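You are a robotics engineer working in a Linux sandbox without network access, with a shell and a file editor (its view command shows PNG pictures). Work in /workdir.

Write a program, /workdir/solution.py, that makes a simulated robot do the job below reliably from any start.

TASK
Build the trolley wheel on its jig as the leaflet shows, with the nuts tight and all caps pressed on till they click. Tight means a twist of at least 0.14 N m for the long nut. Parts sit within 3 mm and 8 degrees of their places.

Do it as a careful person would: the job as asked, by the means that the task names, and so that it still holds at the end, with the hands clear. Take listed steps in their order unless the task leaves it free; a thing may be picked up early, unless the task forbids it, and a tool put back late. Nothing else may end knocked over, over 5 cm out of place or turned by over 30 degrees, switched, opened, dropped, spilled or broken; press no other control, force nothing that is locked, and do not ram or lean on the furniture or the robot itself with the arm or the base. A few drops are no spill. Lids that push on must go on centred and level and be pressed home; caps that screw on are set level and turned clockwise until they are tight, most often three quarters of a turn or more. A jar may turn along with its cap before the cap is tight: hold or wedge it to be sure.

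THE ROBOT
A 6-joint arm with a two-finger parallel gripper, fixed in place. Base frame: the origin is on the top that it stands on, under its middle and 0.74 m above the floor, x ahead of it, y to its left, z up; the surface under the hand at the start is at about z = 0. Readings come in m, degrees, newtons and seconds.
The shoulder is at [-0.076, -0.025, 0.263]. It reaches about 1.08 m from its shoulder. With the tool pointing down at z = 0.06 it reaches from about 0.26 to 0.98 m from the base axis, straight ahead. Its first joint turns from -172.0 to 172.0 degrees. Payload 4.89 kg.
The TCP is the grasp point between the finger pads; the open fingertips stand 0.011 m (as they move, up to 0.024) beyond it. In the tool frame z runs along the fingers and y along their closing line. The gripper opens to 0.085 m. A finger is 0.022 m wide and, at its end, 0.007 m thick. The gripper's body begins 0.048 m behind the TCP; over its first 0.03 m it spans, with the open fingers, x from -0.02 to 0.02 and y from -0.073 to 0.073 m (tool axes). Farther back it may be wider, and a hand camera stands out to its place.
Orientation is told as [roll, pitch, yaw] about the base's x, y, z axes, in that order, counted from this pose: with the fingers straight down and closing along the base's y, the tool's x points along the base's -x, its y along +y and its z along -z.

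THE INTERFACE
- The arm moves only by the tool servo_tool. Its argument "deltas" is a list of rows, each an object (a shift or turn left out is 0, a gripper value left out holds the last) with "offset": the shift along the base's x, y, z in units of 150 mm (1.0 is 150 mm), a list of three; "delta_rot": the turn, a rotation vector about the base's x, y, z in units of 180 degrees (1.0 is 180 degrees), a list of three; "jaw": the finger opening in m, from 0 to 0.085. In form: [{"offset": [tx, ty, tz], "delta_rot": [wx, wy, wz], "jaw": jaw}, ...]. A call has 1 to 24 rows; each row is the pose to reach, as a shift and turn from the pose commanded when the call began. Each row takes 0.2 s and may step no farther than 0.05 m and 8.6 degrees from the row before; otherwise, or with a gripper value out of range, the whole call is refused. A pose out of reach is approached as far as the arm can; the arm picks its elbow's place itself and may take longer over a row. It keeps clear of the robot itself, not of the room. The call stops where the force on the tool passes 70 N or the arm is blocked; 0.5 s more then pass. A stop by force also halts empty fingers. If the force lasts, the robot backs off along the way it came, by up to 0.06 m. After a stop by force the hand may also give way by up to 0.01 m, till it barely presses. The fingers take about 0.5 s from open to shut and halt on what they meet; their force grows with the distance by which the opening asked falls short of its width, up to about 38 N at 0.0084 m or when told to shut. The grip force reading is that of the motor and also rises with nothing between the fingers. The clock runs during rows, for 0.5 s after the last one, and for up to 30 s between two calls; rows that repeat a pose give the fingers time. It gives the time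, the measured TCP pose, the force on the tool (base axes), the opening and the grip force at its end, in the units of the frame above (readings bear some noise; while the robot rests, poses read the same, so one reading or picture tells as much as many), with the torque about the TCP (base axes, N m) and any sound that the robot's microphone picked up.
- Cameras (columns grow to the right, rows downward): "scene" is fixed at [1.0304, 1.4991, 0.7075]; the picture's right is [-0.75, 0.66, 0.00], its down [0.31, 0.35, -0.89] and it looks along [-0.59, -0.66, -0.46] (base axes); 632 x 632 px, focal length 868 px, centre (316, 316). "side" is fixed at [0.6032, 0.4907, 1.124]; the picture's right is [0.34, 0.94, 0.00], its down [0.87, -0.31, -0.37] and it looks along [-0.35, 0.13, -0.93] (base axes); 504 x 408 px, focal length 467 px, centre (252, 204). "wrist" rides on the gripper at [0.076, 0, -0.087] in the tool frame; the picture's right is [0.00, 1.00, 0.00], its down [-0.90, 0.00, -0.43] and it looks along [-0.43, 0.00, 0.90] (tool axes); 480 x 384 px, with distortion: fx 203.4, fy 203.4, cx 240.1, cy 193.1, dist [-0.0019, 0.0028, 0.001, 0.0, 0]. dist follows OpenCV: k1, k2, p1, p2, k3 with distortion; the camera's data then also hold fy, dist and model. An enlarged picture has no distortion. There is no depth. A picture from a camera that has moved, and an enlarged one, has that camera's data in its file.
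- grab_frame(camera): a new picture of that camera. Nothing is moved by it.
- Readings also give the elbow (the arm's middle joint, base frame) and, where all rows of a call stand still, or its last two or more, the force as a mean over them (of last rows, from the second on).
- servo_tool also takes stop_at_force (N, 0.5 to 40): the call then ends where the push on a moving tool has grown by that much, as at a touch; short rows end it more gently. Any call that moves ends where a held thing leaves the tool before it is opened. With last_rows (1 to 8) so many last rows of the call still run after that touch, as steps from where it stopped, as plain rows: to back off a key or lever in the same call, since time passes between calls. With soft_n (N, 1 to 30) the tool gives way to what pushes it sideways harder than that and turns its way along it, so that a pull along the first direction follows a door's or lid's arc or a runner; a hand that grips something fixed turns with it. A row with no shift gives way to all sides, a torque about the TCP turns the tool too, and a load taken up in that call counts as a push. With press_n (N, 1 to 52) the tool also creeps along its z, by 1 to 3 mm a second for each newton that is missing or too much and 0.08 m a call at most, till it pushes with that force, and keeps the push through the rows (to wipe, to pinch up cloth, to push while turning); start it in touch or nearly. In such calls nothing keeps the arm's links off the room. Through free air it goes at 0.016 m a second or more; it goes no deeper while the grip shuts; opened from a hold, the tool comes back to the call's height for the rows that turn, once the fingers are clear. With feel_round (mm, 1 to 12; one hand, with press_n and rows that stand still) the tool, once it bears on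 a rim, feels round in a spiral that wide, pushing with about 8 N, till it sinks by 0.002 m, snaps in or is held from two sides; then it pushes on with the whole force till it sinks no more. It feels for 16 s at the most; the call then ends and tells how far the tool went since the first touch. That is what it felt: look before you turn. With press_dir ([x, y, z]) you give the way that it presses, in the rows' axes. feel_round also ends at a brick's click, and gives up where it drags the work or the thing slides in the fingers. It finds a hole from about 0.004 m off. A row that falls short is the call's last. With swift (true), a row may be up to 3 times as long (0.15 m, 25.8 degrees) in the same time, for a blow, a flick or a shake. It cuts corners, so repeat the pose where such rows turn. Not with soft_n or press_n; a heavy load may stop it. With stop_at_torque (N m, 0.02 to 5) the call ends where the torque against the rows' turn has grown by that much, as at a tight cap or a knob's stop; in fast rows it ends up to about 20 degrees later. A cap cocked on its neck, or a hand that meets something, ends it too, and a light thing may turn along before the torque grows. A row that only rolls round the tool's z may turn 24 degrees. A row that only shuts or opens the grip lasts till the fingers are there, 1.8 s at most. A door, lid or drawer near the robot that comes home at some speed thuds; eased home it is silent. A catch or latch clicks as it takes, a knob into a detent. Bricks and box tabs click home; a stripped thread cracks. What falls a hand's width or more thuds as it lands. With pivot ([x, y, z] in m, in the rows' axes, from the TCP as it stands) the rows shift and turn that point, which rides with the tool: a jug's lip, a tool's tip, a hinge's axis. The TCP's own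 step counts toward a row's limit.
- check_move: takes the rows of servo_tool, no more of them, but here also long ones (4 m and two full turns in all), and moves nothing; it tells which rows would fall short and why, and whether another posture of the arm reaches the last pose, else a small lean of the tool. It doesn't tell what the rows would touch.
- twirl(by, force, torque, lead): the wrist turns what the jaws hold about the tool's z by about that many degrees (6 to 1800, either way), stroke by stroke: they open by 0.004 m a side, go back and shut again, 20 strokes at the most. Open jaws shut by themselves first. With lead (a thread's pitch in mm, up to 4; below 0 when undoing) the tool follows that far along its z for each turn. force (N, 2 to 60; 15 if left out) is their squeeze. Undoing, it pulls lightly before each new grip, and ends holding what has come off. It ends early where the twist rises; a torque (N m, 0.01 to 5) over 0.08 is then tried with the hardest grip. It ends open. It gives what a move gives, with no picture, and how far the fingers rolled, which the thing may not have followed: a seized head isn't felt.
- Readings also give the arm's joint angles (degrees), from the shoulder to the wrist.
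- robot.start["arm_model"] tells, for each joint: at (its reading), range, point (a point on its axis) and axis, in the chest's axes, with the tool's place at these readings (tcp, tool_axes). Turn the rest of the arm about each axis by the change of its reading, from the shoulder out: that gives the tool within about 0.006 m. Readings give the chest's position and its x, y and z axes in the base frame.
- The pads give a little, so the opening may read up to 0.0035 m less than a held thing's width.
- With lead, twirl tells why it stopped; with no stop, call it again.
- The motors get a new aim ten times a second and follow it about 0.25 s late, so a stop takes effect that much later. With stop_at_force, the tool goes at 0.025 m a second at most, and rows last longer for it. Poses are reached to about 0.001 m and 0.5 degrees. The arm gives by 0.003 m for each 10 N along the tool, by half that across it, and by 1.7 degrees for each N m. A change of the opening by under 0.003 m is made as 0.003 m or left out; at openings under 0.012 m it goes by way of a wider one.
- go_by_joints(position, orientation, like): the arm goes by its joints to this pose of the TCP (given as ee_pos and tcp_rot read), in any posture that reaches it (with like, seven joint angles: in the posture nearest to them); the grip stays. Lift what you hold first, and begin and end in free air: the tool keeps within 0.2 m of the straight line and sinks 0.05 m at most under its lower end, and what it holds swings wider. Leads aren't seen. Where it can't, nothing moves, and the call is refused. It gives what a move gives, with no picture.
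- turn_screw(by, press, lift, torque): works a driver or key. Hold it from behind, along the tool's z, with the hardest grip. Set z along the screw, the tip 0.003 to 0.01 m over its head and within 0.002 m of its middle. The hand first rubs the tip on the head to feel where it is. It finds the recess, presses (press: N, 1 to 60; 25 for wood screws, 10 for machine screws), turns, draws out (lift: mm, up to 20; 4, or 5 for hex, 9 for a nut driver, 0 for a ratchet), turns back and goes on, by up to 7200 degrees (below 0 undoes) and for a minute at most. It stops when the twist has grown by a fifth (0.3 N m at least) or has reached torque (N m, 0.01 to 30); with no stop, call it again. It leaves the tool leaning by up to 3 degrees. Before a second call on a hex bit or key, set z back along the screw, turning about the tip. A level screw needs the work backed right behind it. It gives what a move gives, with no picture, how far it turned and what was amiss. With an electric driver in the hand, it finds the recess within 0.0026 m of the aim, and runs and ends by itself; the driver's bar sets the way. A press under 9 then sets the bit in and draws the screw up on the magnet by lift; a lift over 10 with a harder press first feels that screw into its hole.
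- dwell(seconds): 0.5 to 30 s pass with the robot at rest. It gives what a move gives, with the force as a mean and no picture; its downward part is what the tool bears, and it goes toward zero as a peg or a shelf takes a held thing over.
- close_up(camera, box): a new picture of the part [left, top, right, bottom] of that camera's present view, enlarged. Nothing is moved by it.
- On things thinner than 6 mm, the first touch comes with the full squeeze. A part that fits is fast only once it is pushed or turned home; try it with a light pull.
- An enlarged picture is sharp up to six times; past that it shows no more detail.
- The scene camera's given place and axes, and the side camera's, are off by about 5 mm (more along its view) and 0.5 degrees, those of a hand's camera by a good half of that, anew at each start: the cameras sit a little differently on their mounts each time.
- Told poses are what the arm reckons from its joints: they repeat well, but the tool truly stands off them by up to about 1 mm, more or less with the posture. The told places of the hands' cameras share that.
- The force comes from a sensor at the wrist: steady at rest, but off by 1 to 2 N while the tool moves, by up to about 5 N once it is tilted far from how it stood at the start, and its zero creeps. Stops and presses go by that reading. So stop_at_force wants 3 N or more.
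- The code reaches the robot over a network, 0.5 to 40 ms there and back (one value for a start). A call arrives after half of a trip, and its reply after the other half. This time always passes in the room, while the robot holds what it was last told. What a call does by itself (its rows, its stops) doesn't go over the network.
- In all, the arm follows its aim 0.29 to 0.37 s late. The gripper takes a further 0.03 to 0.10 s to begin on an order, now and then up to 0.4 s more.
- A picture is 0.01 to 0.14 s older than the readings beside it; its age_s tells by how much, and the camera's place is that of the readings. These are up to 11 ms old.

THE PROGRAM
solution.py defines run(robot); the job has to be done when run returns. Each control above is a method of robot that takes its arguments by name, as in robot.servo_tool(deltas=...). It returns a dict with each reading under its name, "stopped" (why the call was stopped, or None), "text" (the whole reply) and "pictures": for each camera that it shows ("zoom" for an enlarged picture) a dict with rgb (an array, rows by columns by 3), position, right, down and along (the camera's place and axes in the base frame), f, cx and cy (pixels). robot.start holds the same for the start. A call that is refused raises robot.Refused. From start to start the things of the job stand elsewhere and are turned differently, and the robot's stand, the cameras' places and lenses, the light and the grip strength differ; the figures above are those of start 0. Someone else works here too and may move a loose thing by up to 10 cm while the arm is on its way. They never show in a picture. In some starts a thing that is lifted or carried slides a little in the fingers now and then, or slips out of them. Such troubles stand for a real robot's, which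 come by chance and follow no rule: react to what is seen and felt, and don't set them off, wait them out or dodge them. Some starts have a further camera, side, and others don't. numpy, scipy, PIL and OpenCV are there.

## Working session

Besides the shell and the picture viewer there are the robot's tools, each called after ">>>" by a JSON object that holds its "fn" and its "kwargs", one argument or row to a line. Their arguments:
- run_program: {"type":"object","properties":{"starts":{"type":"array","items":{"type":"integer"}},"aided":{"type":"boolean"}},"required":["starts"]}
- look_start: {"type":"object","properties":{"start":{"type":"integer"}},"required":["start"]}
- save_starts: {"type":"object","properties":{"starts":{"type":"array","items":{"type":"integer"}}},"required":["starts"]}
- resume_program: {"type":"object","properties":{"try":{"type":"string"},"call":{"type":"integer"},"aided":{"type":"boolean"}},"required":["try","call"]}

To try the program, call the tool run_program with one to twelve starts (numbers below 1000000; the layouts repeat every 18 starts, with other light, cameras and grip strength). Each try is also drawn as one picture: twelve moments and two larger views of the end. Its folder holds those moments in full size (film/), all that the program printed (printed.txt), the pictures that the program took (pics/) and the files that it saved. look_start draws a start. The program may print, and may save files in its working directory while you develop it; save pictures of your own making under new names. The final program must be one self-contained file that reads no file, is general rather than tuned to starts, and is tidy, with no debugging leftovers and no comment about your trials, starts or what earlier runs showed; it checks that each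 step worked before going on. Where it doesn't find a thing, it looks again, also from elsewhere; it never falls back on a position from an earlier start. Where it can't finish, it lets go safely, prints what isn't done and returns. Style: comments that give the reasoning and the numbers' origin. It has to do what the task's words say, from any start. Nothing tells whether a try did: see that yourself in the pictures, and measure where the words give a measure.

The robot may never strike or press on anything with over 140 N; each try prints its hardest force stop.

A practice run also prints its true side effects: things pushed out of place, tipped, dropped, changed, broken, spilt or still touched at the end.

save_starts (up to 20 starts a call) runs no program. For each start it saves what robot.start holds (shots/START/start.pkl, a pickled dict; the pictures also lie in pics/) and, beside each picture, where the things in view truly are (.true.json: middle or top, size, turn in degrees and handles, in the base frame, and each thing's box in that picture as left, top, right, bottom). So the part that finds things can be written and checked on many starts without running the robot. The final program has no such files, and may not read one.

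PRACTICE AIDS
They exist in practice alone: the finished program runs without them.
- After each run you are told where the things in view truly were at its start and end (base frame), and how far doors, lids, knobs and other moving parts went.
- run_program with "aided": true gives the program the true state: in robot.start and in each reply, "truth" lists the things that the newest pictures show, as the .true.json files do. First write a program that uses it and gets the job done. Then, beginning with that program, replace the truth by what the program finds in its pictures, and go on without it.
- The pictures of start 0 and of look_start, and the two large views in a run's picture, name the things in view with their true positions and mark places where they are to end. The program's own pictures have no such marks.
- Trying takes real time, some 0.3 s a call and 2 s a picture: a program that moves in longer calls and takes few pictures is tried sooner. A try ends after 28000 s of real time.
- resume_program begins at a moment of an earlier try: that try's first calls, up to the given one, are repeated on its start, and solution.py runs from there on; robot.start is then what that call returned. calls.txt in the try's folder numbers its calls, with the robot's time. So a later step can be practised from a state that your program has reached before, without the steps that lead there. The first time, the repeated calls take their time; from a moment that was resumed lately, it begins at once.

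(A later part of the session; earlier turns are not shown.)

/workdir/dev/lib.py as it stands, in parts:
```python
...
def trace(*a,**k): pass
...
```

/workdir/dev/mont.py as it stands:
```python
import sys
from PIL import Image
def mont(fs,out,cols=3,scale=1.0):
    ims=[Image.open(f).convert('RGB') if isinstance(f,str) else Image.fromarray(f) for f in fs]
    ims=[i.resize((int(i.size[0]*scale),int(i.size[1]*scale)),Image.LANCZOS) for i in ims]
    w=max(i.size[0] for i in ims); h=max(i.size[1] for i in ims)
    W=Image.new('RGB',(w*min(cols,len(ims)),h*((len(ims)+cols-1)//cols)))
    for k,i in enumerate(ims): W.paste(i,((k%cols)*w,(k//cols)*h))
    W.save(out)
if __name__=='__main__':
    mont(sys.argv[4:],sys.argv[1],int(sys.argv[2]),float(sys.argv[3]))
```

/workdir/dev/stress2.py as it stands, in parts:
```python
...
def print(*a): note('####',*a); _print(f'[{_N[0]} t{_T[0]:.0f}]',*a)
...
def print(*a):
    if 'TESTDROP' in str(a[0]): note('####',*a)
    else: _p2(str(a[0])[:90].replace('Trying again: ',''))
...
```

```bash
cd /workdir && grep -h -A1 "\] on upper" runs/05[56]_*/trace.txt | grep -v "^--" | paste - - | cut -c1-170 | head -50; cat src/30_view.py | sed -n 60,190p
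```

```text
  [748] on upper rim half [201.0, 502.5, 68.7] yaw 47.9 tilt 1.7 m=0.23  t=842	   on: colour 0.63 depth 11.6 off 2.7
  [810] on upper rim half [200.7, 500.8, 76.2] yaw 49.2 tilt 2.1 m=0.23  t=963	   on: colour 0.64 depth 3.4 off 1.2
  [872] on upper rim half [199.2, 502.0, 71.8] yaw 44.0 tilt 2.6 m=0.21  t=1093	   on: colour 0.74 depth -4.4 off 2.0
  [938] on upper rim half [200.4, 500.5, 67.5] yaw 43.5 tilt 2.4 m=0.23  t=1248	   on: colour 0.74 depth 13.6 off 0.8
  [998] on upper rim half [200.0, 501.0, 77.2] yaw 46.0 tilt 3.6 m=0.21  t=1372	   on: colour 0.74 depth 4.8 off 1.0
  [1062] on upper rim half [199.3, 503.3, 67.5] yaw 44.0 tilt 4.9 m=0.22  t=1520	   on: colour 0.66 depth -0.7 off 3.3
  [1122] on upper rim half [200.1, 500.6, 78.5] yaw 43.8 tilt 3.3 m=0.25  t=1639	   on: colour 0.72 depth 3.2 off 0.6
  [1182] on upper rim half [200.1, 500.8, 66.6] yaw 45.7 tilt 1.3 m=0.22  t=1762	   on: colour 0.70 depth 13.8 off 0.9
  [1244] on upper rim half [201.5, 501.3, 72.2] yaw 45.5 tilt 1.9 m=0.23  t=1904	   on: colour 0.71 depth 6.6 off 2.2
  [1305] on upper rim half [200.1, 500.3, 65.1] yaw 43.8 tilt 1.9 m=0.25  t=2043	   on: colour 0.89 depth 6.1 off 0.4
  [1368] on upper rim half [199.4, 501.5, 77.2] yaw 42.3 tilt 3.3 m=0.23  t=2183	   on: colour 0.72 depth 5.4 off 1.5
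  [251] on upper rim half [100.6, 501.7, 56.2] yaw 46.8 tilt 4.2 m=0.69  t=184	   on: colour 0.39 depth 9.0 off 1.3
  [304] on upper rim half [101.8, 500.9, 64.3] yaw 47.6 tilt 0.2 m=0.45  t=232	   on: colour 0.11 depth 4.7 off 1.4
  [374] on upper rim half [99.0, 499.1, 56.9] yaw 48.1 tilt 5.1 m=0.99  t=324	   on: colour 0.14 depth 12.3 off 1.9
  [437] on upper rim half [99.5, 499.4, 65.1] yaw 47.6 tilt 0.4 m=0.91  t=387	   on: colour 1.00 depth 1.0 off 1.4
  [187] on upper rim half [203.3, 503.1, 75.3] yaw 42.8 tilt 1.5 m=0.19  t=167	   on: colour 1.00 depth -7.6 off 3.9
  [256] on upper rim half [199.2, 501.0, 80.9] yaw 40.4 tilt 3.0 m=0.25  t=342	   on: colour 1.00 depth 3.7 off 1.2
  [336] on upper rim half [201.7, 503.1, 77.5] yaw 45.4 tilt 1.2 m=0.21  t=509	   on: colour 1.00 depth 0.2 off 2.9
  [408] on upper rim half [200.9, 499.4, 78.1] yaw 40.4 tilt 2.5 m=0.16  t=682	   on: colour 0.93 depth 4.5 off 1.3
  [483] on upper rim half [200.0, 500.0, 76.4] yaw 40.5 tilt 2.4 m=0.24  t=862	   on: colour 1.00 depth 6.4 off 0.6
  [555] on upper rim half [203.6, 504.1, 78.9] yaw 42.5 tilt 0.8 m=0.22  t=1025	   on: colour 1.00 depth -1.6 off 4.8
  [627] on upper rim half [202.0, 500.6, 76.2] yaw 41.4 tilt 1.6 m=0.18  t=1190	   on: colour 0.96 depth -10.0 off 1.7
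  [695] on upper rim half [200.8, 499.8, 79.0] yaw 41.0 tilt 0.9 m=0.16  t=1339	   on: colour 0.95 depth -9.3 off 0.9
  [771] on upper rim half [200.8, 504.2, 97.3] yaw 40.4 tilt 1.3 m=0.21  t=1525	   on: colour 1.00 depth -10.1 off 3.7
  [845] on upper rim half [200.6, 500.4, 80.4] yaw 41.9 tilt 0.9 m=0.15  t=1687	   on: colour 0.96 depth -9.0 off 0.3
  [914] on upper rim half [199.5, 499.3, 80.7] yaw 43.3 tilt 3.5 m=0.19  t=1853	   on: colour 0.94 depth 1.7 off 1.5
  [182] on upper rim half [150.0, 498.9, 63.2] yaw 40.8 tilt 1.9 m=0.53  t=135	   on: colour 0.14 depth 6.7 off 1.1
  [233] on upper rim half [149.7, 498.0, 65.3] yaw 41.0 tilt 1.5 m=0.50  t=211	   on: colour 0.12 depth 4.2 off 1.8
  [282] on upper rim half [149.8, 498.8, 58.0] yaw 41.2 tilt 6.3 m=1.00  t=290	   on: colour 0.15 depth 11.6 off 1.1
  [331] on upper rim half [150.0, 498.6, 64.1] yaw 40.9 tilt 1.9 m=0.49  t=369	   on: colour 0.14 depth 6.0 off 1.3
  [383] on upper rim half [150.1, 498.8, 62.8] yaw 41.0 tilt 2.3 m=0.52  t=449	   on: colour 0.13 depth 7.2 off 1.3
  [430] on upper rim half [150.2, 498.4, 63.1] yaw 41.0 tilt 0.9 m=0.55  t=535	   on: colour 0.14 depth 6.8 off 1.7
  [477] on upper rim half [150.2, 498.4, 69.9] yaw 41.4 tilt 5.8 m=0.50  t=607	   on: colour 0.15 depth 11.2 off 1.7
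  [526] on upper rim half [150.2, 499.1, 63.1] yaw 40.8 tilt 2.5 m=0.49  t=679	   on: colour 0.12 depth 6.5 off 1.1
  [576] on upper rim half [149.9, 498.8, 64.9] yaw 41.1 tilt 2.5 m=0.48  t=756	   on: colour 0.16 depth 5.3 off 1.2
  [629] on upper rim half [149.8, 498.6, 62.6] yaw 40.8 tilt 1.9 m=0.54  t=835	   on: colour 0.12 depth 6.7 off 1.3
  [680] on upper rim half [150.2, 498.7, 62.6] yaw 41.0 tilt 2.2 m=0.57  t=904	   on: colour 0.13 depth 7.3 off 1.5
  [288] on upper rim half [150.9, 499.6, 65.1] yaw 45.9 tilt 0.5 m=0.47  t=228	   on: colour 0.13 depth 4.8 off 1.1
  [315] on upper rim half [150.8, 499.4, 58.6] yaw 46.0 tilt 4.9 m=1.00  t=264	   on: colour 0.13 depth 10.8 off 1.3
  [342] on upper rim half [150.8, 499.6, 66.1] yaw 45.9 tilt 0.6 m=0.50  t=294	   on: colour 0.13 depth 3.7 off 1.1
  [369] on upper rim half [151.0, 499.7, 64.7] yaw 46.2 tilt 0.3 m=0.50  t=328	   on: colour 0.13 depth 4.8 off 1.0
  [394] on upper rim half [150.8, 499.7, 65.8] yaw 46.3 tilt 0.6 m=0.48  t=351	   on: colour 0.13 depth 3.9 off 1.0
  [420] on upper rim half [150.4, 499.6, 65.4] yaw 46.1 tilt 0.4 m=0.48  t=380	   on: colour 0.13 depth 3.9 off 1.1
  [446] on upper rim half [150.9, 500.4, 49.6] yaw 46.2 tilt 0.3 m=0.52  t=410	   on: colour 0.23 depth 19.5 off 0.4
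  [472] on upper rim half [150.5, 499.5, 64.8] yaw 46.0 tilt 0.6 m=0.46  t=439	   on: colour 0.14 depth 4.7 off 1.1
  [498] on upper rim half [151.0, 499.7, 64.8] yaw 46.4 tilt 0.5 m=0.50  t=468	   on: colour 0.13 depth 4.8 off 1.1
  [524] on upper rim half [150.7, 499.6, 65.8] yaw 46.4 tilt 0.9 m=0.51  t=497	   on: colour 0.14 depth 3.8 off 1.1
  [553] on upper rim half [150.7, 499.7, 65.3] yaw 46.0 tilt 1.0 m=0.47  t=522	   on: colour 0.13 depth 4.5 off 1.0
  [166] on upper rim half [200.7, 499.5, 65.6] yaw 44.9 tilt 2.1 m=0.34  t=119	   on: colour 0.39 depth 4.6 off 0.6
  [234] on upper rim half [200.3, 500.1, 63.8] yaw 44.4 tilt 1.1 m=0.32  t=187	   on: colour 0.41 depth 11.7 off 0.6
            self._slopes[blur] = [slope / grain for slope in slopes]
        dx, dy = (cv2.remap(slope, pixels.astype(np.float32), None, cv2.INTER_LINEAR) for slope in self._slopes[blur])
        normals = normals.astype(np.float32)
        across = dx * normals[..., :1] + dy * normals[..., 1:]
        along = dx * normals[..., 1:] - dy * normals[..., :1]
        # An edge that runs another way doesn't count.
        return np.maximum(np.sqrt((across ** 2).sum(-1)) - np.sqrt((along ** 2).sum(-1)), 0)

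    def visible_edges(self, shape, pose, others=()):
        """The shape's unhidden edge points (own frame), with their pixels and normals there."""
        points, tangents = shape.edges(apply(inverse(pose), self.eye))
        world = apply(pose, points)
        sight = self.eye - world
        sight /= np.linalg.norm(sight, axis=1, keepdims=True)
        rays = world[:, None] + sight[:, None] * np.geomspace(0.0006, 0.09, 36)[:, None]
        hidden = in_fingers(apply(inverse(self.tool), rays), self.opening)
        for other, place in ((shape, pose), *others):
            hidden |= other.contains(apply(inverse(place), rays))
        keep = self.shows(world) & ~hidden.any(1)
        pixels = self.project(world[keep])
        run = self.project(apply(pose, points + tangents * 1e-5)[keep]) - pixels
        run /= np.linalg.norm(run, axis=1, keepdims=True) + 1e-12
        return points[keep], pixels, run[:, ::-1] * [-1, 1]

    def nearest_edges(self, pixels, normals, reach):
        """How far along each normal the picture's edge lies, and how sure that edge is (0 to 1)."""
        steps = np.arange(-reach - 0.5, reach + 0.6, 0.5)
        slope = self.slope(pixels[:, None] + steps[:, None] * normals[:, None], normals[:, None], 1.0)
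        peak = (slope[:, 1:-1] >= slope[:, :-2]) & (slope[:, 1:-1] > slope[:, 2:])
        sure = peak * np.clip((slope[:, 1:-1] - 1.5) / (slope[:, 1:-1] + 2), 0, 1)
        best = np.argmax(sure * np.exp(-0.5 * (steps[1:-1] / reach) ** 2), axis=1)
        rows = np.arange(len(best))
        before, at, after = (slope[rows, best + k] for k in range(3))
        vertex = np.clip(0.5 * (before - after) / np.minimum(before - 2 * at + after, -1e-6), -0.5, 0.5)
        return steps[best + 1] + 0.5 * vertex, sure[rows, best]


def search(view, shape, guesses, span, axes=(X, Y), others=(), count=3):
    """The poses whose edges lie best on the picture's, each guess being slid along two axes."""
    pixel = view.pixel_size(guesses[0][:3, 3])
    stride = max(1.5 * pixel, span / 14)
    blur = float(np.clip(np.round(stride / pixel) / 2 + 0.5, 1, 4))
    line = np.arange(-np.ceil(span / stride), np.ceil(span / stride) + 1) * stride
    slides = np.stack(np.meshgrid(line, line), -1).reshape(-1, 2) @ np.array(axes)
    found = []
    for guess in guesses:
        points, _, normals = view.visible_edges(shape, guess, others)
        if len(points) < 20:
            continue
        every = len(points) // 200 + 1
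        slope = view.slope(view.project(apply(guess, points[::every]) + slides[:, None]), normals[::every], blur)
        score = (slope / (slope + 4)).mean(1).reshape(len(line), -1)
        tops = np.flatnonzero(score >= cv2.dilate(score, np.ones((3, 3), np.uint8)))
        found += [(score.flat[k], shift(*slides[k]) @ guess) for k in tops]
    best = [pose for _, pose in sorted(found, key=lambda item: -item[0])[:count]]
    if stride > 2 * pixel:  # edges that run close together are easily taken for each other
        best = [fine for pose in best for fine in search(view, shape, [pose], 2.5 * stride, axes, others, 1)]
    return best


def refine(view, shape, pose, freedom, others=(), reaches=(5, 4, 3, 2, 2, 1.5)):
    """Pull the shape's edges onto the picture's edges, from so many pixels away.

    Each row of freedom is a way that the pose may change (shift, turn; base axes), as long as
    it plausibly does. Gives the pose and the share of edges that match.
    """
    freedom, strayed = np.array(freedom, float), np.zeros(len(freedom))
    for reach in reaches:
        points, pixels, normals = view.visible_edges(shape, pose, others)
        if len(points) < 20:
            return pose, 0.0
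        gap, sure = view.nearest_edges(pixels, normals, reach)
        moves = [view.project(apply(nudged(pose, way * 1e-3), points)) - pixels for way in freedom]
        slope = np.stack([(move * normals).sum(1) * 1e3 for move in moves], 1)
        # An edge is good to half a pixel; neighbours share their errors, so ten count as one.
        weight = 0.1 * sure / (1 + (gap / (0.35 * reach)) ** 2) / 0.5 ** 2
        step = np.linalg.solve(slope.T @ (slope * weight[:, None]) + np.eye(len(freedom)),
                               slope.T @ (gap * weight) - strayed)
        pose, strayed = nudged(pose, step @ freedom), strayed + step
    return pose, float(np.mean(np.minimum(2 * sure, 1) * (np.abs(gap) < 1.2)))


def ways(shifts=(), turns=()):
    """Rows of freedom for a fit."""
    return [np.r_[way, 0, 0, 0] for way in shifts] + [np.r_[0, 0, 0, way] for way in turns]


LEVEL_WAYS = ways([X * 0.01, Y * 0.01], [Z * 0.2])
ALL_WAYS = ways(np.eye(3) * 0.01, np.eye(3) * 0.2)


def best_fit(view, shape, guesses, span, freedom, others=(), slides=(X, Y)):
    """The best pose within a span of the guesses, and its match. The others may hide edges."""
    fits = [refine(view, shape, start, freedom, others) for start in search(view, shape, guesses, span, slides, others)]
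    return max(fits, key=lambda fit: fit[1], default=(guesses[0], 0.0))


def askew_fit(view, shape, middle, span, others, most):
    """The best fit among all attitudes that are tilted by up to so many degrees."""
    guesses, screens, top = [], others, 0
    if not shape.small:  # it may hang on the others at any height, well off its spot and hardly hidden
        span, screens, top = 2 * span, (), max((pose[2, 3] + other.height for other, pose in others), default=0)
    for tilt in range(0, most + 1, 15):
        # Tilted, its middle is at least this high, and so nearer along the line of sight.
        low = max(middle[2], shape.radius * np.sin(tilt * DEG) + shape.height / 2 * abs(np.cos(tilt * DEG)))
        guesses += [shift(*view.on_level(view.project(middle), height)) @ spin(way) @ turn(X * tilt * DEG)
                    @ spin(roll) @ shift(*-shape.middle) for roll in ((0, 30) if shape is NUT else (0,))
                    for height in (low, *np.arange(low + 0.02, top + 0.02, 0.02))
                    for way in np.linspace(0, 360, int(24 * np.sin(tilt * DEG)) + 1, endpoint=False)]
    fits = [(guesses[0], 0.0)]
    for start in search(view, shape, guesses, span, others=screens, count=8):
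        rough, _ = refine(view, shape, start, ALL_WAYS, screens, (14, 11, 8, 6, 4))
        rolls = [rough @ spin(roll) for roll in range(0, shape.symmetry or 1, 5)]
        fits.append(best_fit(view, shape, rolls, 0.002, ALL_WAYS, others))
    return max(fits, key=lambda fit: fit[1])


def triangulate(views, shape, pose, others=()):
    """A pose from the first view, put right in depth by the second. Gives it and its match there."""
    sight = apply(pose, shape.middle) - views[0].eye
    sight /= np.linalg.norm(sight)
    aside = np.cross(sight, views[1].eye - views[0].eye)
    aside *= 0.25 / np.linalg.norm(aside)  # across both lines of sight it is off far less
    second, match = best_fit(views[1], shape, [pose], 0.01, ALL_WAYS, others, (sight, aside))
    rays = [apply(fit, shape.middle) - view.eye for fit, view in zip((pose, second), views)]
    first, other = np.linalg.lstsq(np.c_[rays[0], -rays[1]], views[1].eye - views[0].eye, rcond=None)[0]
    middle = (views[0].eye + first * rays[0] + views[1].eye + other * rays[1]) / 2
    pose = nudged(pose, step_between(pose, second) / 2)
    return shift(*middle - apply(pose, shape.middle)) @ pose, match
```

```bash
cd /workdir && grep -v "scan " runs/056_start1007/trace.txt | cut -c1-150 | sed -n '/\[168\]/,$p' | head -40; python3 dev/mont.py tmp/a.png 3 1 runs/056_start1007/v154.jpg runs/056_start1007/v155.jpg runs/056_start1007/v156.jpg runs/056_start1007/v157.jpg runs/056_start1007/v164.jpg runs/056_start1007/v165.jpg
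```

```text
  [168] on tyre [202.7, 500.8, 47.8] yaw 44.6 tilt 5.8 m=0.84  t=121
   on: colour 0.90 depth 0.8 off 3.0
   press touch 106.6 level 105.6 
  [170] on tyre [200.3, 501.2, 40.5] yaw 44.8 tilt 0.3 m=0.93  t=121
   on: colour 0.81 depth 1.1 off 0.9
#### the tyre doesn't sit right.
  [172] on tyre [200.5, 500.9, 40.9] yaw 44.8 tilt 0.1 m=0.93  t=122
   on: colour 0.83 depth 0.4 off 0.8
  [174] wheel hub [199.9, 500.5, 45.5] yaw 43.1 tilt 0.0 m=0.98  t=122
=== step 3 upper rim half clock 808 call 583
  [175] inspect upper rim half [333.1, 940.5, 0.0] yaw 27.8 tilt 0.0 m=0.94  t=123
  [177] inspect long nut [371.5, 819.7, 8.5] yaw 81.2 tilt 90.0 m=0.96  t=124
  [179] glance long nut [372.3, 819.5, 8.5] yaw 81.4 tilt 90.0 m=0.93  t=124
   down [-0.2  0.1  0.5] cost 0.0
  [180] held long nut [371.7, 819.3, 35.7] yaw -26.3 tilt 90.0 m=1.00  t=124
   held d [-0.5 -0.1  0.5] rot [-0.  -0.  -0.4] w 19.5
  [181] held long nut [137.5, 709.0, 37.9] yaw -14.8 tilt 90.1 m=0.99  t=124
   held d [-0.3 -0.3  0.4] rot [-0.   0.   0.1] w 19.5
  [182] glance upper rim half [333.8, 940.4, -1.0] yaw 27.6 tilt 0.0 m=0.94  t=124
   down [ 0.5 -0.3  0.2] cost 4.166666666666662
  [183] inspect upper rim half [333.9, 791.7, 4.0] yaw 27.9 tilt 5.1 m=1.00  t=128
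  [185] glance upper rim half [334.3, 791.1, 5.1] yaw 28.0 tilt 5.1 m=0.97  t=129
   down [ 0.4  0.7 -3.9] cost 11.678143390631917
   !! servo_tool stopped in row 5: the held thing left the tool; the commanded pose is now the measured one
#### the upper rim half slipped out of the fingers.
  [186] on upper rim half [201.2, 501.0, 71.0] yaw 43.5 tilt 1.2 m=0.48  t=130
   on: colour 0.12 depth 9.6 off 1.5
  [249] inspect upper rim half [333.8, 788.4, 4.1] yaw -153.6 tilt 4.8 m=1.00  t=189
  [251] wheel hub [200.0, 500.4, 45.5] yaw 43.1 tilt 0.0 m=0.96  t=189
  [252] inspect upper rim half [333.9, 788.3, 3.6] yaw -153.6 tilt 5.1 m=1.00  t=193
  [254] glance upper rim half [334.2, 788.2, 4.9] yaw -153.5 tilt 5.1 m=0.95  t=193
   down [-0.2 -0.1 -3.4] cost 19.29648463349855
  [255] held upper rim half [333.9, 788.2, 33.0] yaw -153.8 tilt 5.5 m=0.92  t=193
   held d [ 0.   0.3 -0.1] rot [0.5 0.2 0.4] w 59.7
#### Trying again: TESTDROP upper rim half r=81.
  [256] on upper rim half [200.9, 500.2, 65.7] yaw 42.6 tilt 3.3 m=0.47  t=194
   on: colour 0.13 depth 14.8 off 1.2
  [331] inspect upper rim half [324.1, 561.5, 126.7] yaw 45.1 tilt 75.0 m=0.23  t=243
  [333] inspect lower rim half [246.1, 599.7, 42.9] yaw -154.9 tilt 15.8 m=0.38  t=257
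  [335] inspect upper rim half [247.3, 607.8, 67.1] yaw -145.6 tilt 48.6 m=0.84  t=270
```

View /workdir/tmp/a.png

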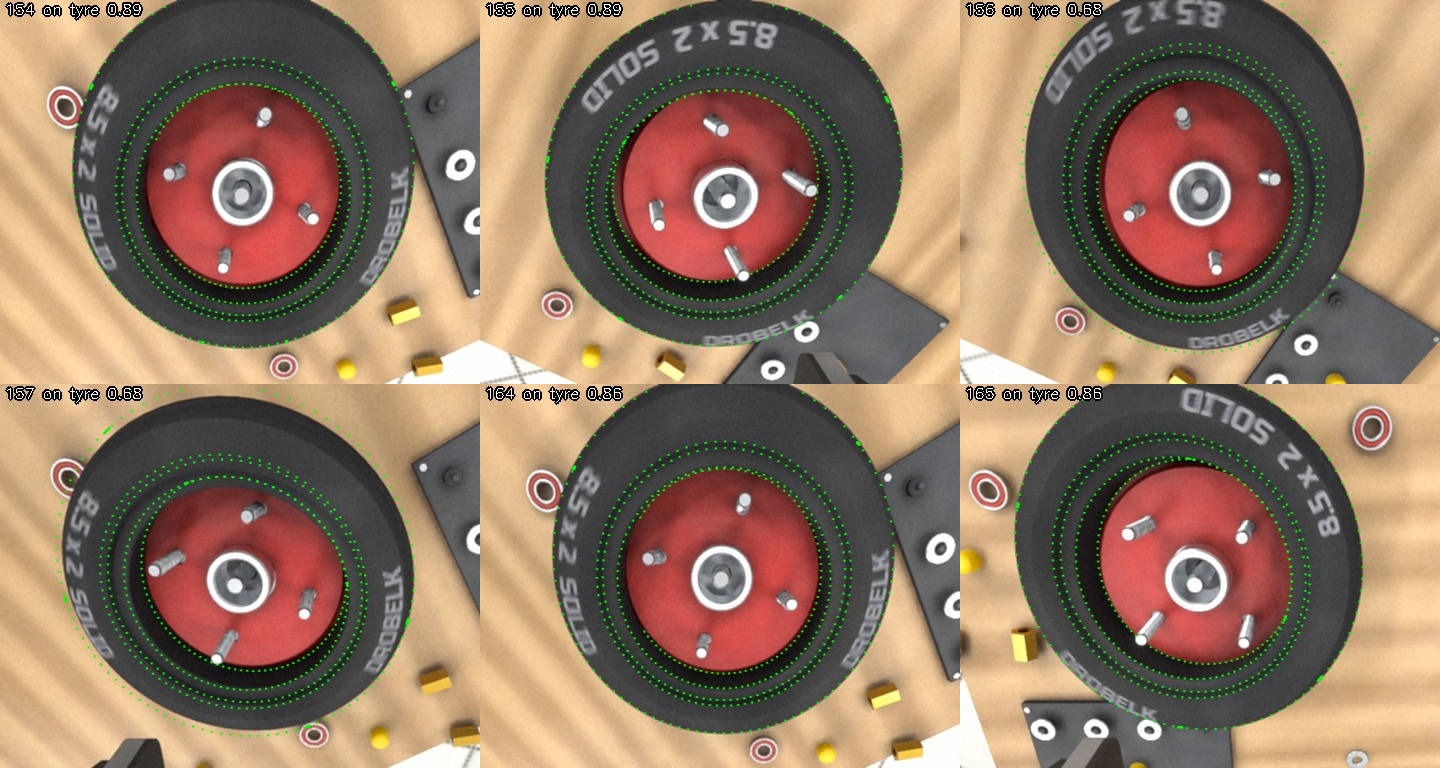

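```bash
cd /workdir && python3 - <<'E'
import glob,re,collections,numpy as np
d=collections.defaultdict(list)
for f in sorted(glob.glob('runs/0[3-5]*/trace.txt')):
    L=open(f).read().split('\n')
    for i,l in enumerate(L[:-2]):
        m=re.match(r'\s+\[\d+\] on (.*) \[(.*), (.*), (.*)\] yaw.* m=([\d.]+)',l)
        if m and 'on: colour' in L[i+1]:
            c=float(L[i+1].split()[2]); dep=float(L[i+1].split()[4])
            ins=any('insert' in x for x in L[max(i-3,0):i]) and not any('####' in x for x in L[max(i-2,0):i+3])
            d[m[1],ins].append((float(m[5]),c,dep,float(m[4]),f))
for k in sorted(d):
    a=np.array([x[:4] for x in d[k]])
    if k[1]: print(k,len(a),'match',np.percentile(a[:,0],[0,5,50]).round(2),'colour',np.percentile(a[:,1],[0,5,50]).round(2),'depth',np.percentile(a[:,2],[0,50,100]).round(1))
for k in sorted(d):
    if not k[1] and k[0] in('hub','lower rim half','upper rim half','tyre'):
        print(k,[x[:4] for x in d[k] if x[0]>0.55][:40])
E
```

```text
('bearing', True) 105 match [0.61 0.67 0.97] colour [0.28 0.29 0.31] depth [-12.2   0.1   3. ]
('hub', True) 70 match [0.87 0.91 0.97] colour [0.58 0.61 0.76] depth [-0.3  0.8  2.8]
('hub cap', True) 40 match [0.86 0.87 0.92] colour [0.62 0.71 0.8 ] depth [0.  0.9 1.9]
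('long nut', True) 163 match [0.85 0.88 0.93] colour [0.82 0.82 0.83] depth [0.3 1.3 2.2]
('lower rim half', True) 68 match [0.7  0.77 0.86] colour [0.93 0.93 0.93] depth [-0.7  0.7  2.4]
('spacer', True) 54 match [0.83 0.85 0.94] colour [0.89 0.93 0.98] depth [-1.7  0.2  1.4]
('stud cap', True) 166 match [0.82 0.87 0.93] colour [0.93 1.   1.  ] depth [-0.5  0.9  2.7]
('tyre', True) 62 match [0.72 0.81 0.96] colour [0.67 0.73 0.85] depth [-1.1  0.8  3.2]
('upper rim half', True) 51 match [0.77 0.84 0.88] colour [1. 1. 1.] depth [0.2 1.3 2.6]
('washer', True) 174 match [0.92 0.93 0.96] colour [0.66 0.7  0.8 ] depth [-0.6  0.7  2.5]
('hub', False) []
('lower rim half', False) []
('tyre', False) [(0.97, 0.86, 0.3, 41.0), (0.89, 0.79, 1.3, 48.2), (0.68, 0.81, -8.8, 53.7), (0.74, 0.75, -8.7, 53.7), (0.87, 0.78, 0.8, 49.2), (0.86, 0.81, 1.8, 48.2), (0.88, 0.77, 0.3, 49.1), (0.84, 0.9, 0.8, 47.8), (0.93, 0.81, 1.1, 40.5), (0.93, 0.83, 0.4, 40.9)]
('upper rim half', False) [(0.58, 0.11, 5.9, 63.5), (0.81, 1.0, -1.2, 95.4), (0.88, 1.0, 1.0, 65.4), (0.75, 0.24, 15.6, 49.9), (0.56, 0.07, 1.6, 67.0), (0.56, 0.13, 5.8, 63.8), (0.57, 0.12, 6.3, 63.3), (0.57, 0.13, 4.5, 65.2), (0.57, 0.06, 2.5, 65.9), (0.56, 0.07, 8.8, 68.6), (0.58, 0.13, 5.0, 64.4), (0.66, 0.12, 5.5, 63.6), (0.65, 0.12, 5.5, 63.8), (0.67, 0.14, 12.3, 56.7), (0.65, 0.12, 5.9, 63.3), (0.62, 0.12, 5.0, 64.2), (0.63, 0.12, 5.5, 63.7), (0.61, 0.13, 4.6, 64.9), (0.59, 0.13, 4.4, 64.8), (0.58, 0.13, 4.9, 64.7), (0.62, 0.12, 4.7, 64.9), (0.62, 0.13, 5.1, 64.4), (0.61, 0.11, 4.3, 65.3), (0.65, 0.13, 7.9, 61.5), (0.69, 0.39, 9.0, 56.2), (0.99, 0.14, 12.3, 56.9), (1.0, 0.15, 11.6, 58.0), (0.57, 0.13, 7.3, 62.6), (1.0, 0.13, 10.8, 58.6), (0.73, 0.12, 9.6, 58.8), (0.87, 0.14, 11.3, 57.6), (0.68, 0.14, 8.0, 61.8), (0.63, 0.13, 7.3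, 62.4), (0.62, 0.13, 12.8, 68.8)]
```

```bash
cd /workdir && python3 - <<'E'
import glob,re,collections,numpy as np
d=collections.defaultdict(list)
for f in sorted(glob.glob('runs/0[3-5]*/trace.txt')):
    L=open(f).read().split('\n')
    for i,l in enumerate(L[:-3]):
        m=re.match(r'\s+\[\d+\] on (.*) \[(.*), (.*), (.*)\] yaw.* m=([\d.]+)',l)
        if m and 'on: colour' in L[i+1]:
            c=float(L[i+1].split()[2]); dep=float(L[i+1].split()[4]); off=float(L[i+1].split()[6])
            if 'scan' in L[i+2] or "isn't on" in L[i+2]:
                d[m[1]].append((float(m[5]),c,dep,float(m[4]),off))
            if m[1]=='bearing' and float(m[5])<0.8 and 'press' in L[i+2]: print(f,l[:90],L[i+1],L[i+2])
for k in sorted(d):
    a=np.array(d[k]); print(k,len(a),'max match',a[:,0].max(),'max colour',a[:,1].max(), [tuple(x) for x in a.tolist() if x[0]>0.45 and x[1]>0.08][:8] if 'upper' not in k else '')
E
```

```text
runs/036_start1/trace.txt   [62] on bearing [199.8, 499.8, 86.1] yaw 44.6 tilt 1.2 m=0.75  t=38    on: colour 0.30 depth -7.3 off 0.3    press touch 95.5 level 86.3 
runs/036_start11/trace.txt   [70] on bearing [199.7, 501.0, 91.2] yaw 44.8 tilt 1.5 m=0.63  t=36    on: colour 0.31 depth -11.7 off 0.9    press touch 100.9 level 93.2 
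runs/036_start13/trace.txt   [57] on bearing [200.7, 500.4, 87.9] yaw 45.1 tilt 0.3 m=0.66  t=39    on: colour 0.29 depth -7.4 off 0.7    press touch 97.1 level 85.6 
runs/036_start13/trace.txt   [75] on bearing [200.1, 501.0, 88.2] yaw 45.3 tilt 1.0 m=0.68  t=42    on: colour 0.30 depth -12.2 off 0.7    press touch 97.9 level 93.3 
runs/036_start5/trace.txt   [39] on bearing [198.6, 499.2, 86.1] yaw 44.8 tilt 0.2 m=0.67  t=32    on: colour 0.29 depth 1.1 off 0.6    press touch 94.6 level 85.3 
runs/038_start13/trace.txt   [57] on bearing [200.3, 499.8, 88.4] yaw 45.2 tilt 0.5 m=0.63  t=37    on: colour 0.28 depth -7.1 off 0.5    press touch 96.8 level 92.6 
runs/042_start18/trace.txt   [46] on bearing [200.0, 499.9, 85.0] yaw 45.2 tilt 0.3 m=0.74  t=35    on: colour 0.33 depth 3.0 off 1.0    press touch 94.9 level 85.3 
runs/042_start23/trace.txt   [45] on bearing [199.8, 499.7, 84.8] yaw 44.8 tilt 0.3 m=0.69  t=37    on: colour 0.31 depth 1.9 off 0.3    press touch 94.9 level 85.4 
runs/042_start23/trace.txt   [63] on bearing [200.1, 500.4, 88.0] yaw 44.8 tilt 1.8 m=0.61  t=41    on: colour 0.31 depth -11.7 off 0.4    press touch 97.2 level 85.3 
runs/042_start29/trace.txt   [104] on bearing [201.2, 501.1, 83.8] yaw 45.0 tilt 0.1 m=0.74  t=82    on: colour 0.37 depth -2.0 off 1.7    press touch 95.5 level 86.3 
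runs/042_start31/trace.txt   [44] on bearing [199.8, 500.1, 88.2] yaw 45.0 tilt 0.7 m=0.72  t=36    on: colour 0.30 depth -6.6 off 0.4    press touch 97.3 level 92.8 
runs/042_start32/trace.txt   [48] on bearing [201.2, 500.5, 87.6] yaw 44.9 tilt 0.3 m=0.75  t=32    on: colour 0.31 depth 1.8 off 0.7    press touch 96.6 level 86.4 
runs/048_start1/trace.txt   [81] on bearing [199.6, 499.7, 89.1] yaw 45.4 tilt 0.2 m=0.75  t=62    on: colour 0.30 depth -8.5 off 0.2    press touch 96.6 level 93.7 
runs/048_start13/trace.txt   [90] on bearing [198.8, 500.5, 86.9] yaw 45.1 tilt 0.8 m=0.69  t=96    on: colour 0.31 depth -0.6 off 1.4    press touch 97.1 level 85.9 
runs/048_start13/trace.txt   [332] on bearing [200.3, 500.4, 87.8] yaw 45.1 tilt 0.9 m=0.62  t=386    on: colour 0.28 depth -11.5 off 0.3    press touch 97.7 level 85.9 
runs/048_start4/trace.txt   [110] on bearing [201.0, 501.0, 88.3] yaw 44.9 tilt 0.7 m=0.75  t=77    on: colour 0.30 depth -7.0 off 0.4    press touch 97.7 level 93.2 
runs/049_start34/trace.txt   [43] on bearing [151.1, 501.3, 86.2] yaw 45.1 tilt 0.2 m=0.73  t=27    on: colour 0.38 depth -2.4 off 1.5    press touch 96.7 level 86.0 
bearing 31 max match 0.88 max colour 0.38 [(0.49, 0.19, 14.2, 67.2, 1.1), (0.66, 0.22, 13.8, 67.1, 0.3), (0.51, 0.21, 12.8, 68.2, 1.0), (0.55, 0.21, 8.3, 68.5, 0.9), (0.49, 0.23, 8.0, 70.6, 0.5), (0.47, 0.21, 12.3, 68.1, 0.1), (0.64, 0.28, 12.5, 64.6, 0.7), (0.63, 0.22, 14.5, 63.8, 0.9)]
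hub 12 max match 0.2 max colour 0.14 []
hub cap 40 max match 0.27 max colour 0.15 []
long nut 42 max match 0.39 max colour 0.0 []
lower rim half 50 max match 0.34 max colour 0.9 []
spacer 8 max match 0.54 max colour 0.0 []
stud cap 22 max match 0.61 max colour 0.63 [(0.5, 0.56, 12.4, 83.0, 0.7), (0.47, 0.57, 11.8, 88.5, 1.8), (0.61, 0.56, 12.5, 84.2, 0.4), (0.46, 0.6, 3.9, 93.7, 1.1), (0.5, 0.57, 13.2, 85.6, 1.3), (0.49, 0.53, 11.7, 86.9, 1.8), (0.46, 0.57, 11.9, 86.3, 1.4)]
tyre 53 max match 0.52 max colour 0.92 [(0.52, 0.74, -7.4, 56.2, 3.9), (0.48, 0.77, -1.0, 50.2, 3.5)]
upper rim half 138 max match 1.0 max colour 1.0 
washer 54 max match 0.32 max colour 0.39 []
```

```bash
cd /workdir && grep -c "isn't on the wheel" runs/0[45]*/printed.txt runs/0[45]*/trace.txt | grep -v ":0"; python3 - <<'E'
import glob,re,collections,numpy as np
d=collections.defaultdict(list)
for f in sorted(glob.glob('runs/0[3-5]*/trace.txt')):
    L=open(f).read().split('\n')
    for i,l in enumerate(L[:-3]):
        m=re.match(r'\s+\[\d+\] on (.*) \[(.*), (.*), (.*)\] yaw.* m=([\d.]+)',l)
        if m and 'on: colour' in L[i+1]:
            c=float(L[i+1].split()[2]); dep=float(L[i+1].split()[4]); off=float(L[i+1].split()[6])
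            if 'scan' in L[i+2] or "isn't on" in L[i+2]:
                d[m[1]].append((float(m[5]),c,float(m[4])))
print(sorted(d['bearing'],key=lambda x:-x[2]))
print(sorted(d['stud cap'],key=lambda x:-x[2]))
E
python3 dev/mont.py tmp/a.png 3 1 runs/042_start23/v063.jpg runs/042_start23/v064.jpg runs/042_start23/v045.jpg runs/048_start13/v332.jpg runs/048_start13/v333.jpg runs/048_start13/v090.jpg
```

```text
runs/048_start13/printed.txt:1
runs/049_start37/printed.txt:1
runs/049_start41/printed.txt:1
runs/049_start42/printed.txt:1
runs/051_start67/printed.txt:1
runs/048_start13/trace.txt:1
runs/049_start37/trace.txt:1
runs/049_start41/trace.txt:1
runs/049_start42/trace.txt:1
[(0.18, 0.0, 87.5), (0.24, 0.0, 86.3), (0.2, 0.0, 86.0), (0.2, 0.0, 85.6), (0.24, 0.0, 85.4), (0.47, 0.36, 84.0), (0.53, 0.38, 83.8), (0.45, 0.38, 83.0), (0.21, 0.0, 81.2), (0.4, 0.21, 71.7), (0.45, 0.26, 70.8), (0.49, 0.23, 70.6), (0.48, 0.19, 69.9), (0.47, 0.23, 69.6), (0.42, 0.2, 68.8), (0.42, 0.23, 68.7), (0.43, 0.25, 68.6), (0.55, 0.21, 68.5), (0.51, 0.21, 68.2), (0.56, 0.16, 68.2), (0.47, 0.21, 68.1), (0.51, 0.27, 67.8), (0.49, 0.19, 67.2), (0.55, 0.26, 67.2), (0.66, 0.22, 67.1), (0.88, 0.22, 65.9), (0.64, 0.28, 64.6), (0.61, 0.24, 64.5), (0.61, 0.21, 64.2), (0.62, 0.22, 64.2), (0.63, 0.22, 63.8)]
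[(0.46, 0.6, 93.7), (0.44, 0.61, 90.5), (0.41, 0.63, 89.9), (0.47, 0.57, 88.5), (0.42, 0.58, 88.3), (0.42, 0.63, 88.2), (0.43, 0.56, 87.5), (0.41, 0.56, 87.1), (0.43, 0.57, 87.0), (0.49, 0.53, 86.9), (0.46, 0.57, 86.3), (0.42, 0.54, 86.0), (0.44, 0.56, 86.0), (0.43, 0.55, 85.6), (0.5, 0.57, 85.6), (0.43, 0.55, 85.5), (0.45, 0.58, 85.5), (0.43, 0.57, 85.1), (0.45, 0.57, 85.0), (0.61, 0.56, 84.2), (0.44, 0.54, 83.8), (0.5, 0.56, 83.0)]
```

View /workdir/tmp/a.png

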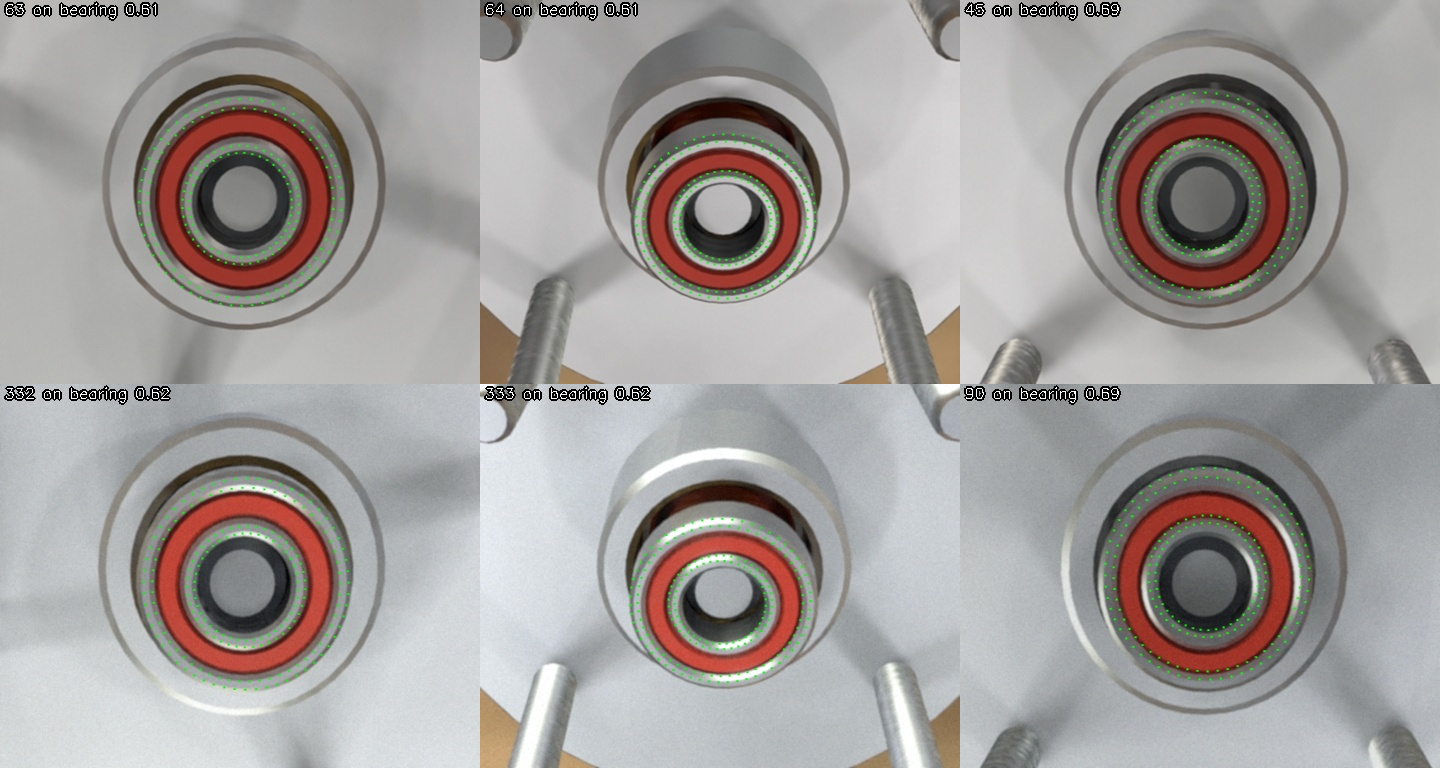

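```bash
cd /workdir && for r in 048_start13 049_start37 049_start41 049_start42; do echo == $r; grep -B3 -A4 "isn't on the wheel" runs/$r/trace.txt | cut -c1-140; done; cat runs/051_start67/printed.txt; for r in runs/051_*; do echo $r; cat $r/printed.txt | cut -c1-100 | head -5; done
```

```text
== 048_start13
   felt round [-7.3  0.6  0.4]
  [803] on stud cap [169.9, 530.3, 85.6] yaw 44.9 tilt 7.7 m=0.50  t=625
   on: colour 0.57 depth 13.2 off 1.3
#### Trying again: the stud cap isn't on the wheel.
  [805] on stud cap [169.1, 531.2, 85.0] yaw 45.1 tilt 2.8 m=0.45  t=626
   on: colour 0.57 depth 12.2 off 0.2
  [807] scan hub cap [26.7, 330.9, 23.7] yaw -239.7 tilt 90.0 m=0.15  t=626
  [808] scan hub cap [25.7, 668.0, 23.7] yaw 60.1 tilt 90.0 m=0.15  t=627
== 049_start37
   felt round [-2.2 -1.9 10.5]
  [187] on washer [167.8, 468.2, 78.1] yaw 45.0 tilt 1.1 m=0.14  t=83
   on: colour 0.23 depth -9.9 off 2.4
#### Trying again: the washer isn't on the wheel.
  [189] on washer [170.7, 469.8, 77.3] yaw 45.0 tilt 1.2 m=0.15  t=84
   on: colour 0.21 depth -10.2 off 0.9
  [191] scan hub cap [361.7, 430.0, 0.0] yaw -0.1 tilt 0.0 m=0.82  t=84
  [192] scan washer [94.3, 712.4, -0.0] yaw -0.0 tilt 0.0 m=0.78  t=84
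== 049_start41
   pushed -6.238441795393488e-05 [-0.67 -1.92 17.27]
  [81] on bearing [200.7, 501.2, 83.8] yaw 45.4 tilt 0.6 m=0.53  t=38
   on: colour 0.38 depth -5.9 off 1.7
#### Trying again: the bearing isn't on the wheel.
  [83] on bearing [200.2, 501.1, 90.0] yaw 45.4 tilt 1.1 m=0.96  t=39
   on: colour 0.33 depth -8.6 off 1.4
   press touch 100.7 level 92.5 
   press touch 92.7 level 85.5 
== 049_start42
   pushed 0.00012043669434841277 [ 0.34 -2.17 17.52]
  [70] on bearing [201.6, 500.3, 83.0] yaw 45.0 tilt 3.0 m=0.45  t=32
   on: colour 0.38 depth -4.7 off 1.7
#### Trying again: the bearing isn't on the wheel.
  [72] on bearing [199.2, 500.7, 84.0] yaw 45.0 tilt 0.7 m=0.47  t=33
   on: colour 0.36 depth -5.2 off 0.9
  [74] scan hub cap [87.4, 439.6, 0.0] yaw -0.1 tilt 0.0 m=0.90  t=33
  [75] scan bearing [96.3, 836.1, 0.0] yaw -0.0 tilt 0.0 m=0.12  t=34
Trying again: the stud cap isn't on the wheel.
runs/051_start63
runs/051_start64
runs/051_start65
Trying again: the bearing has moved.
Trying again: the washer slipped out of the fingers.
runs/051_start66
Trying again: the arm didn't get to [-0.249  0.38   0.38 ]: out of reach.
Trying again: the arm didn't get to [-0.248  0.38   0.38 ]: out of reach.
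Stopped: the arm didn't get to [-0.248  0.379  0.38 ]: out of reach. Not mounted: hub, bearing, spac
runs/051_start67
Trying again: the stud cap isn't on the wheel.
runs/051_start68
Trying again: the long nut has moved.
Trying again: the lower rim half slipped out of the fingers.
Trying again: the stud cap isn't where it was.
Trying again: the spacer isn't where it was.
Trying again: no long nut is to be seen.
runs/051_start69
runs/051_start70
Trying again: the hub slipped out of the fingers.
Trying again: no bearing is to be seen.
Trying again: the long nut slipped out of the fingers.
runs/051_start71
Trying again: the washer has moved.
runs/051_start72
Trying again: the hub slipped out of the fingers.
Trying again: the lower rim half slipped out of the fingers.
Trying again: the lower rim half slipped out of the fingers.
Trying again: the lower rim half couldn't be taken.
Trying again: the lower rim half couldn't be taken.
runs/051_start73
Trying again: the long nut has moved.
runs/051_start74
Trying again: the spacer has moved.
```

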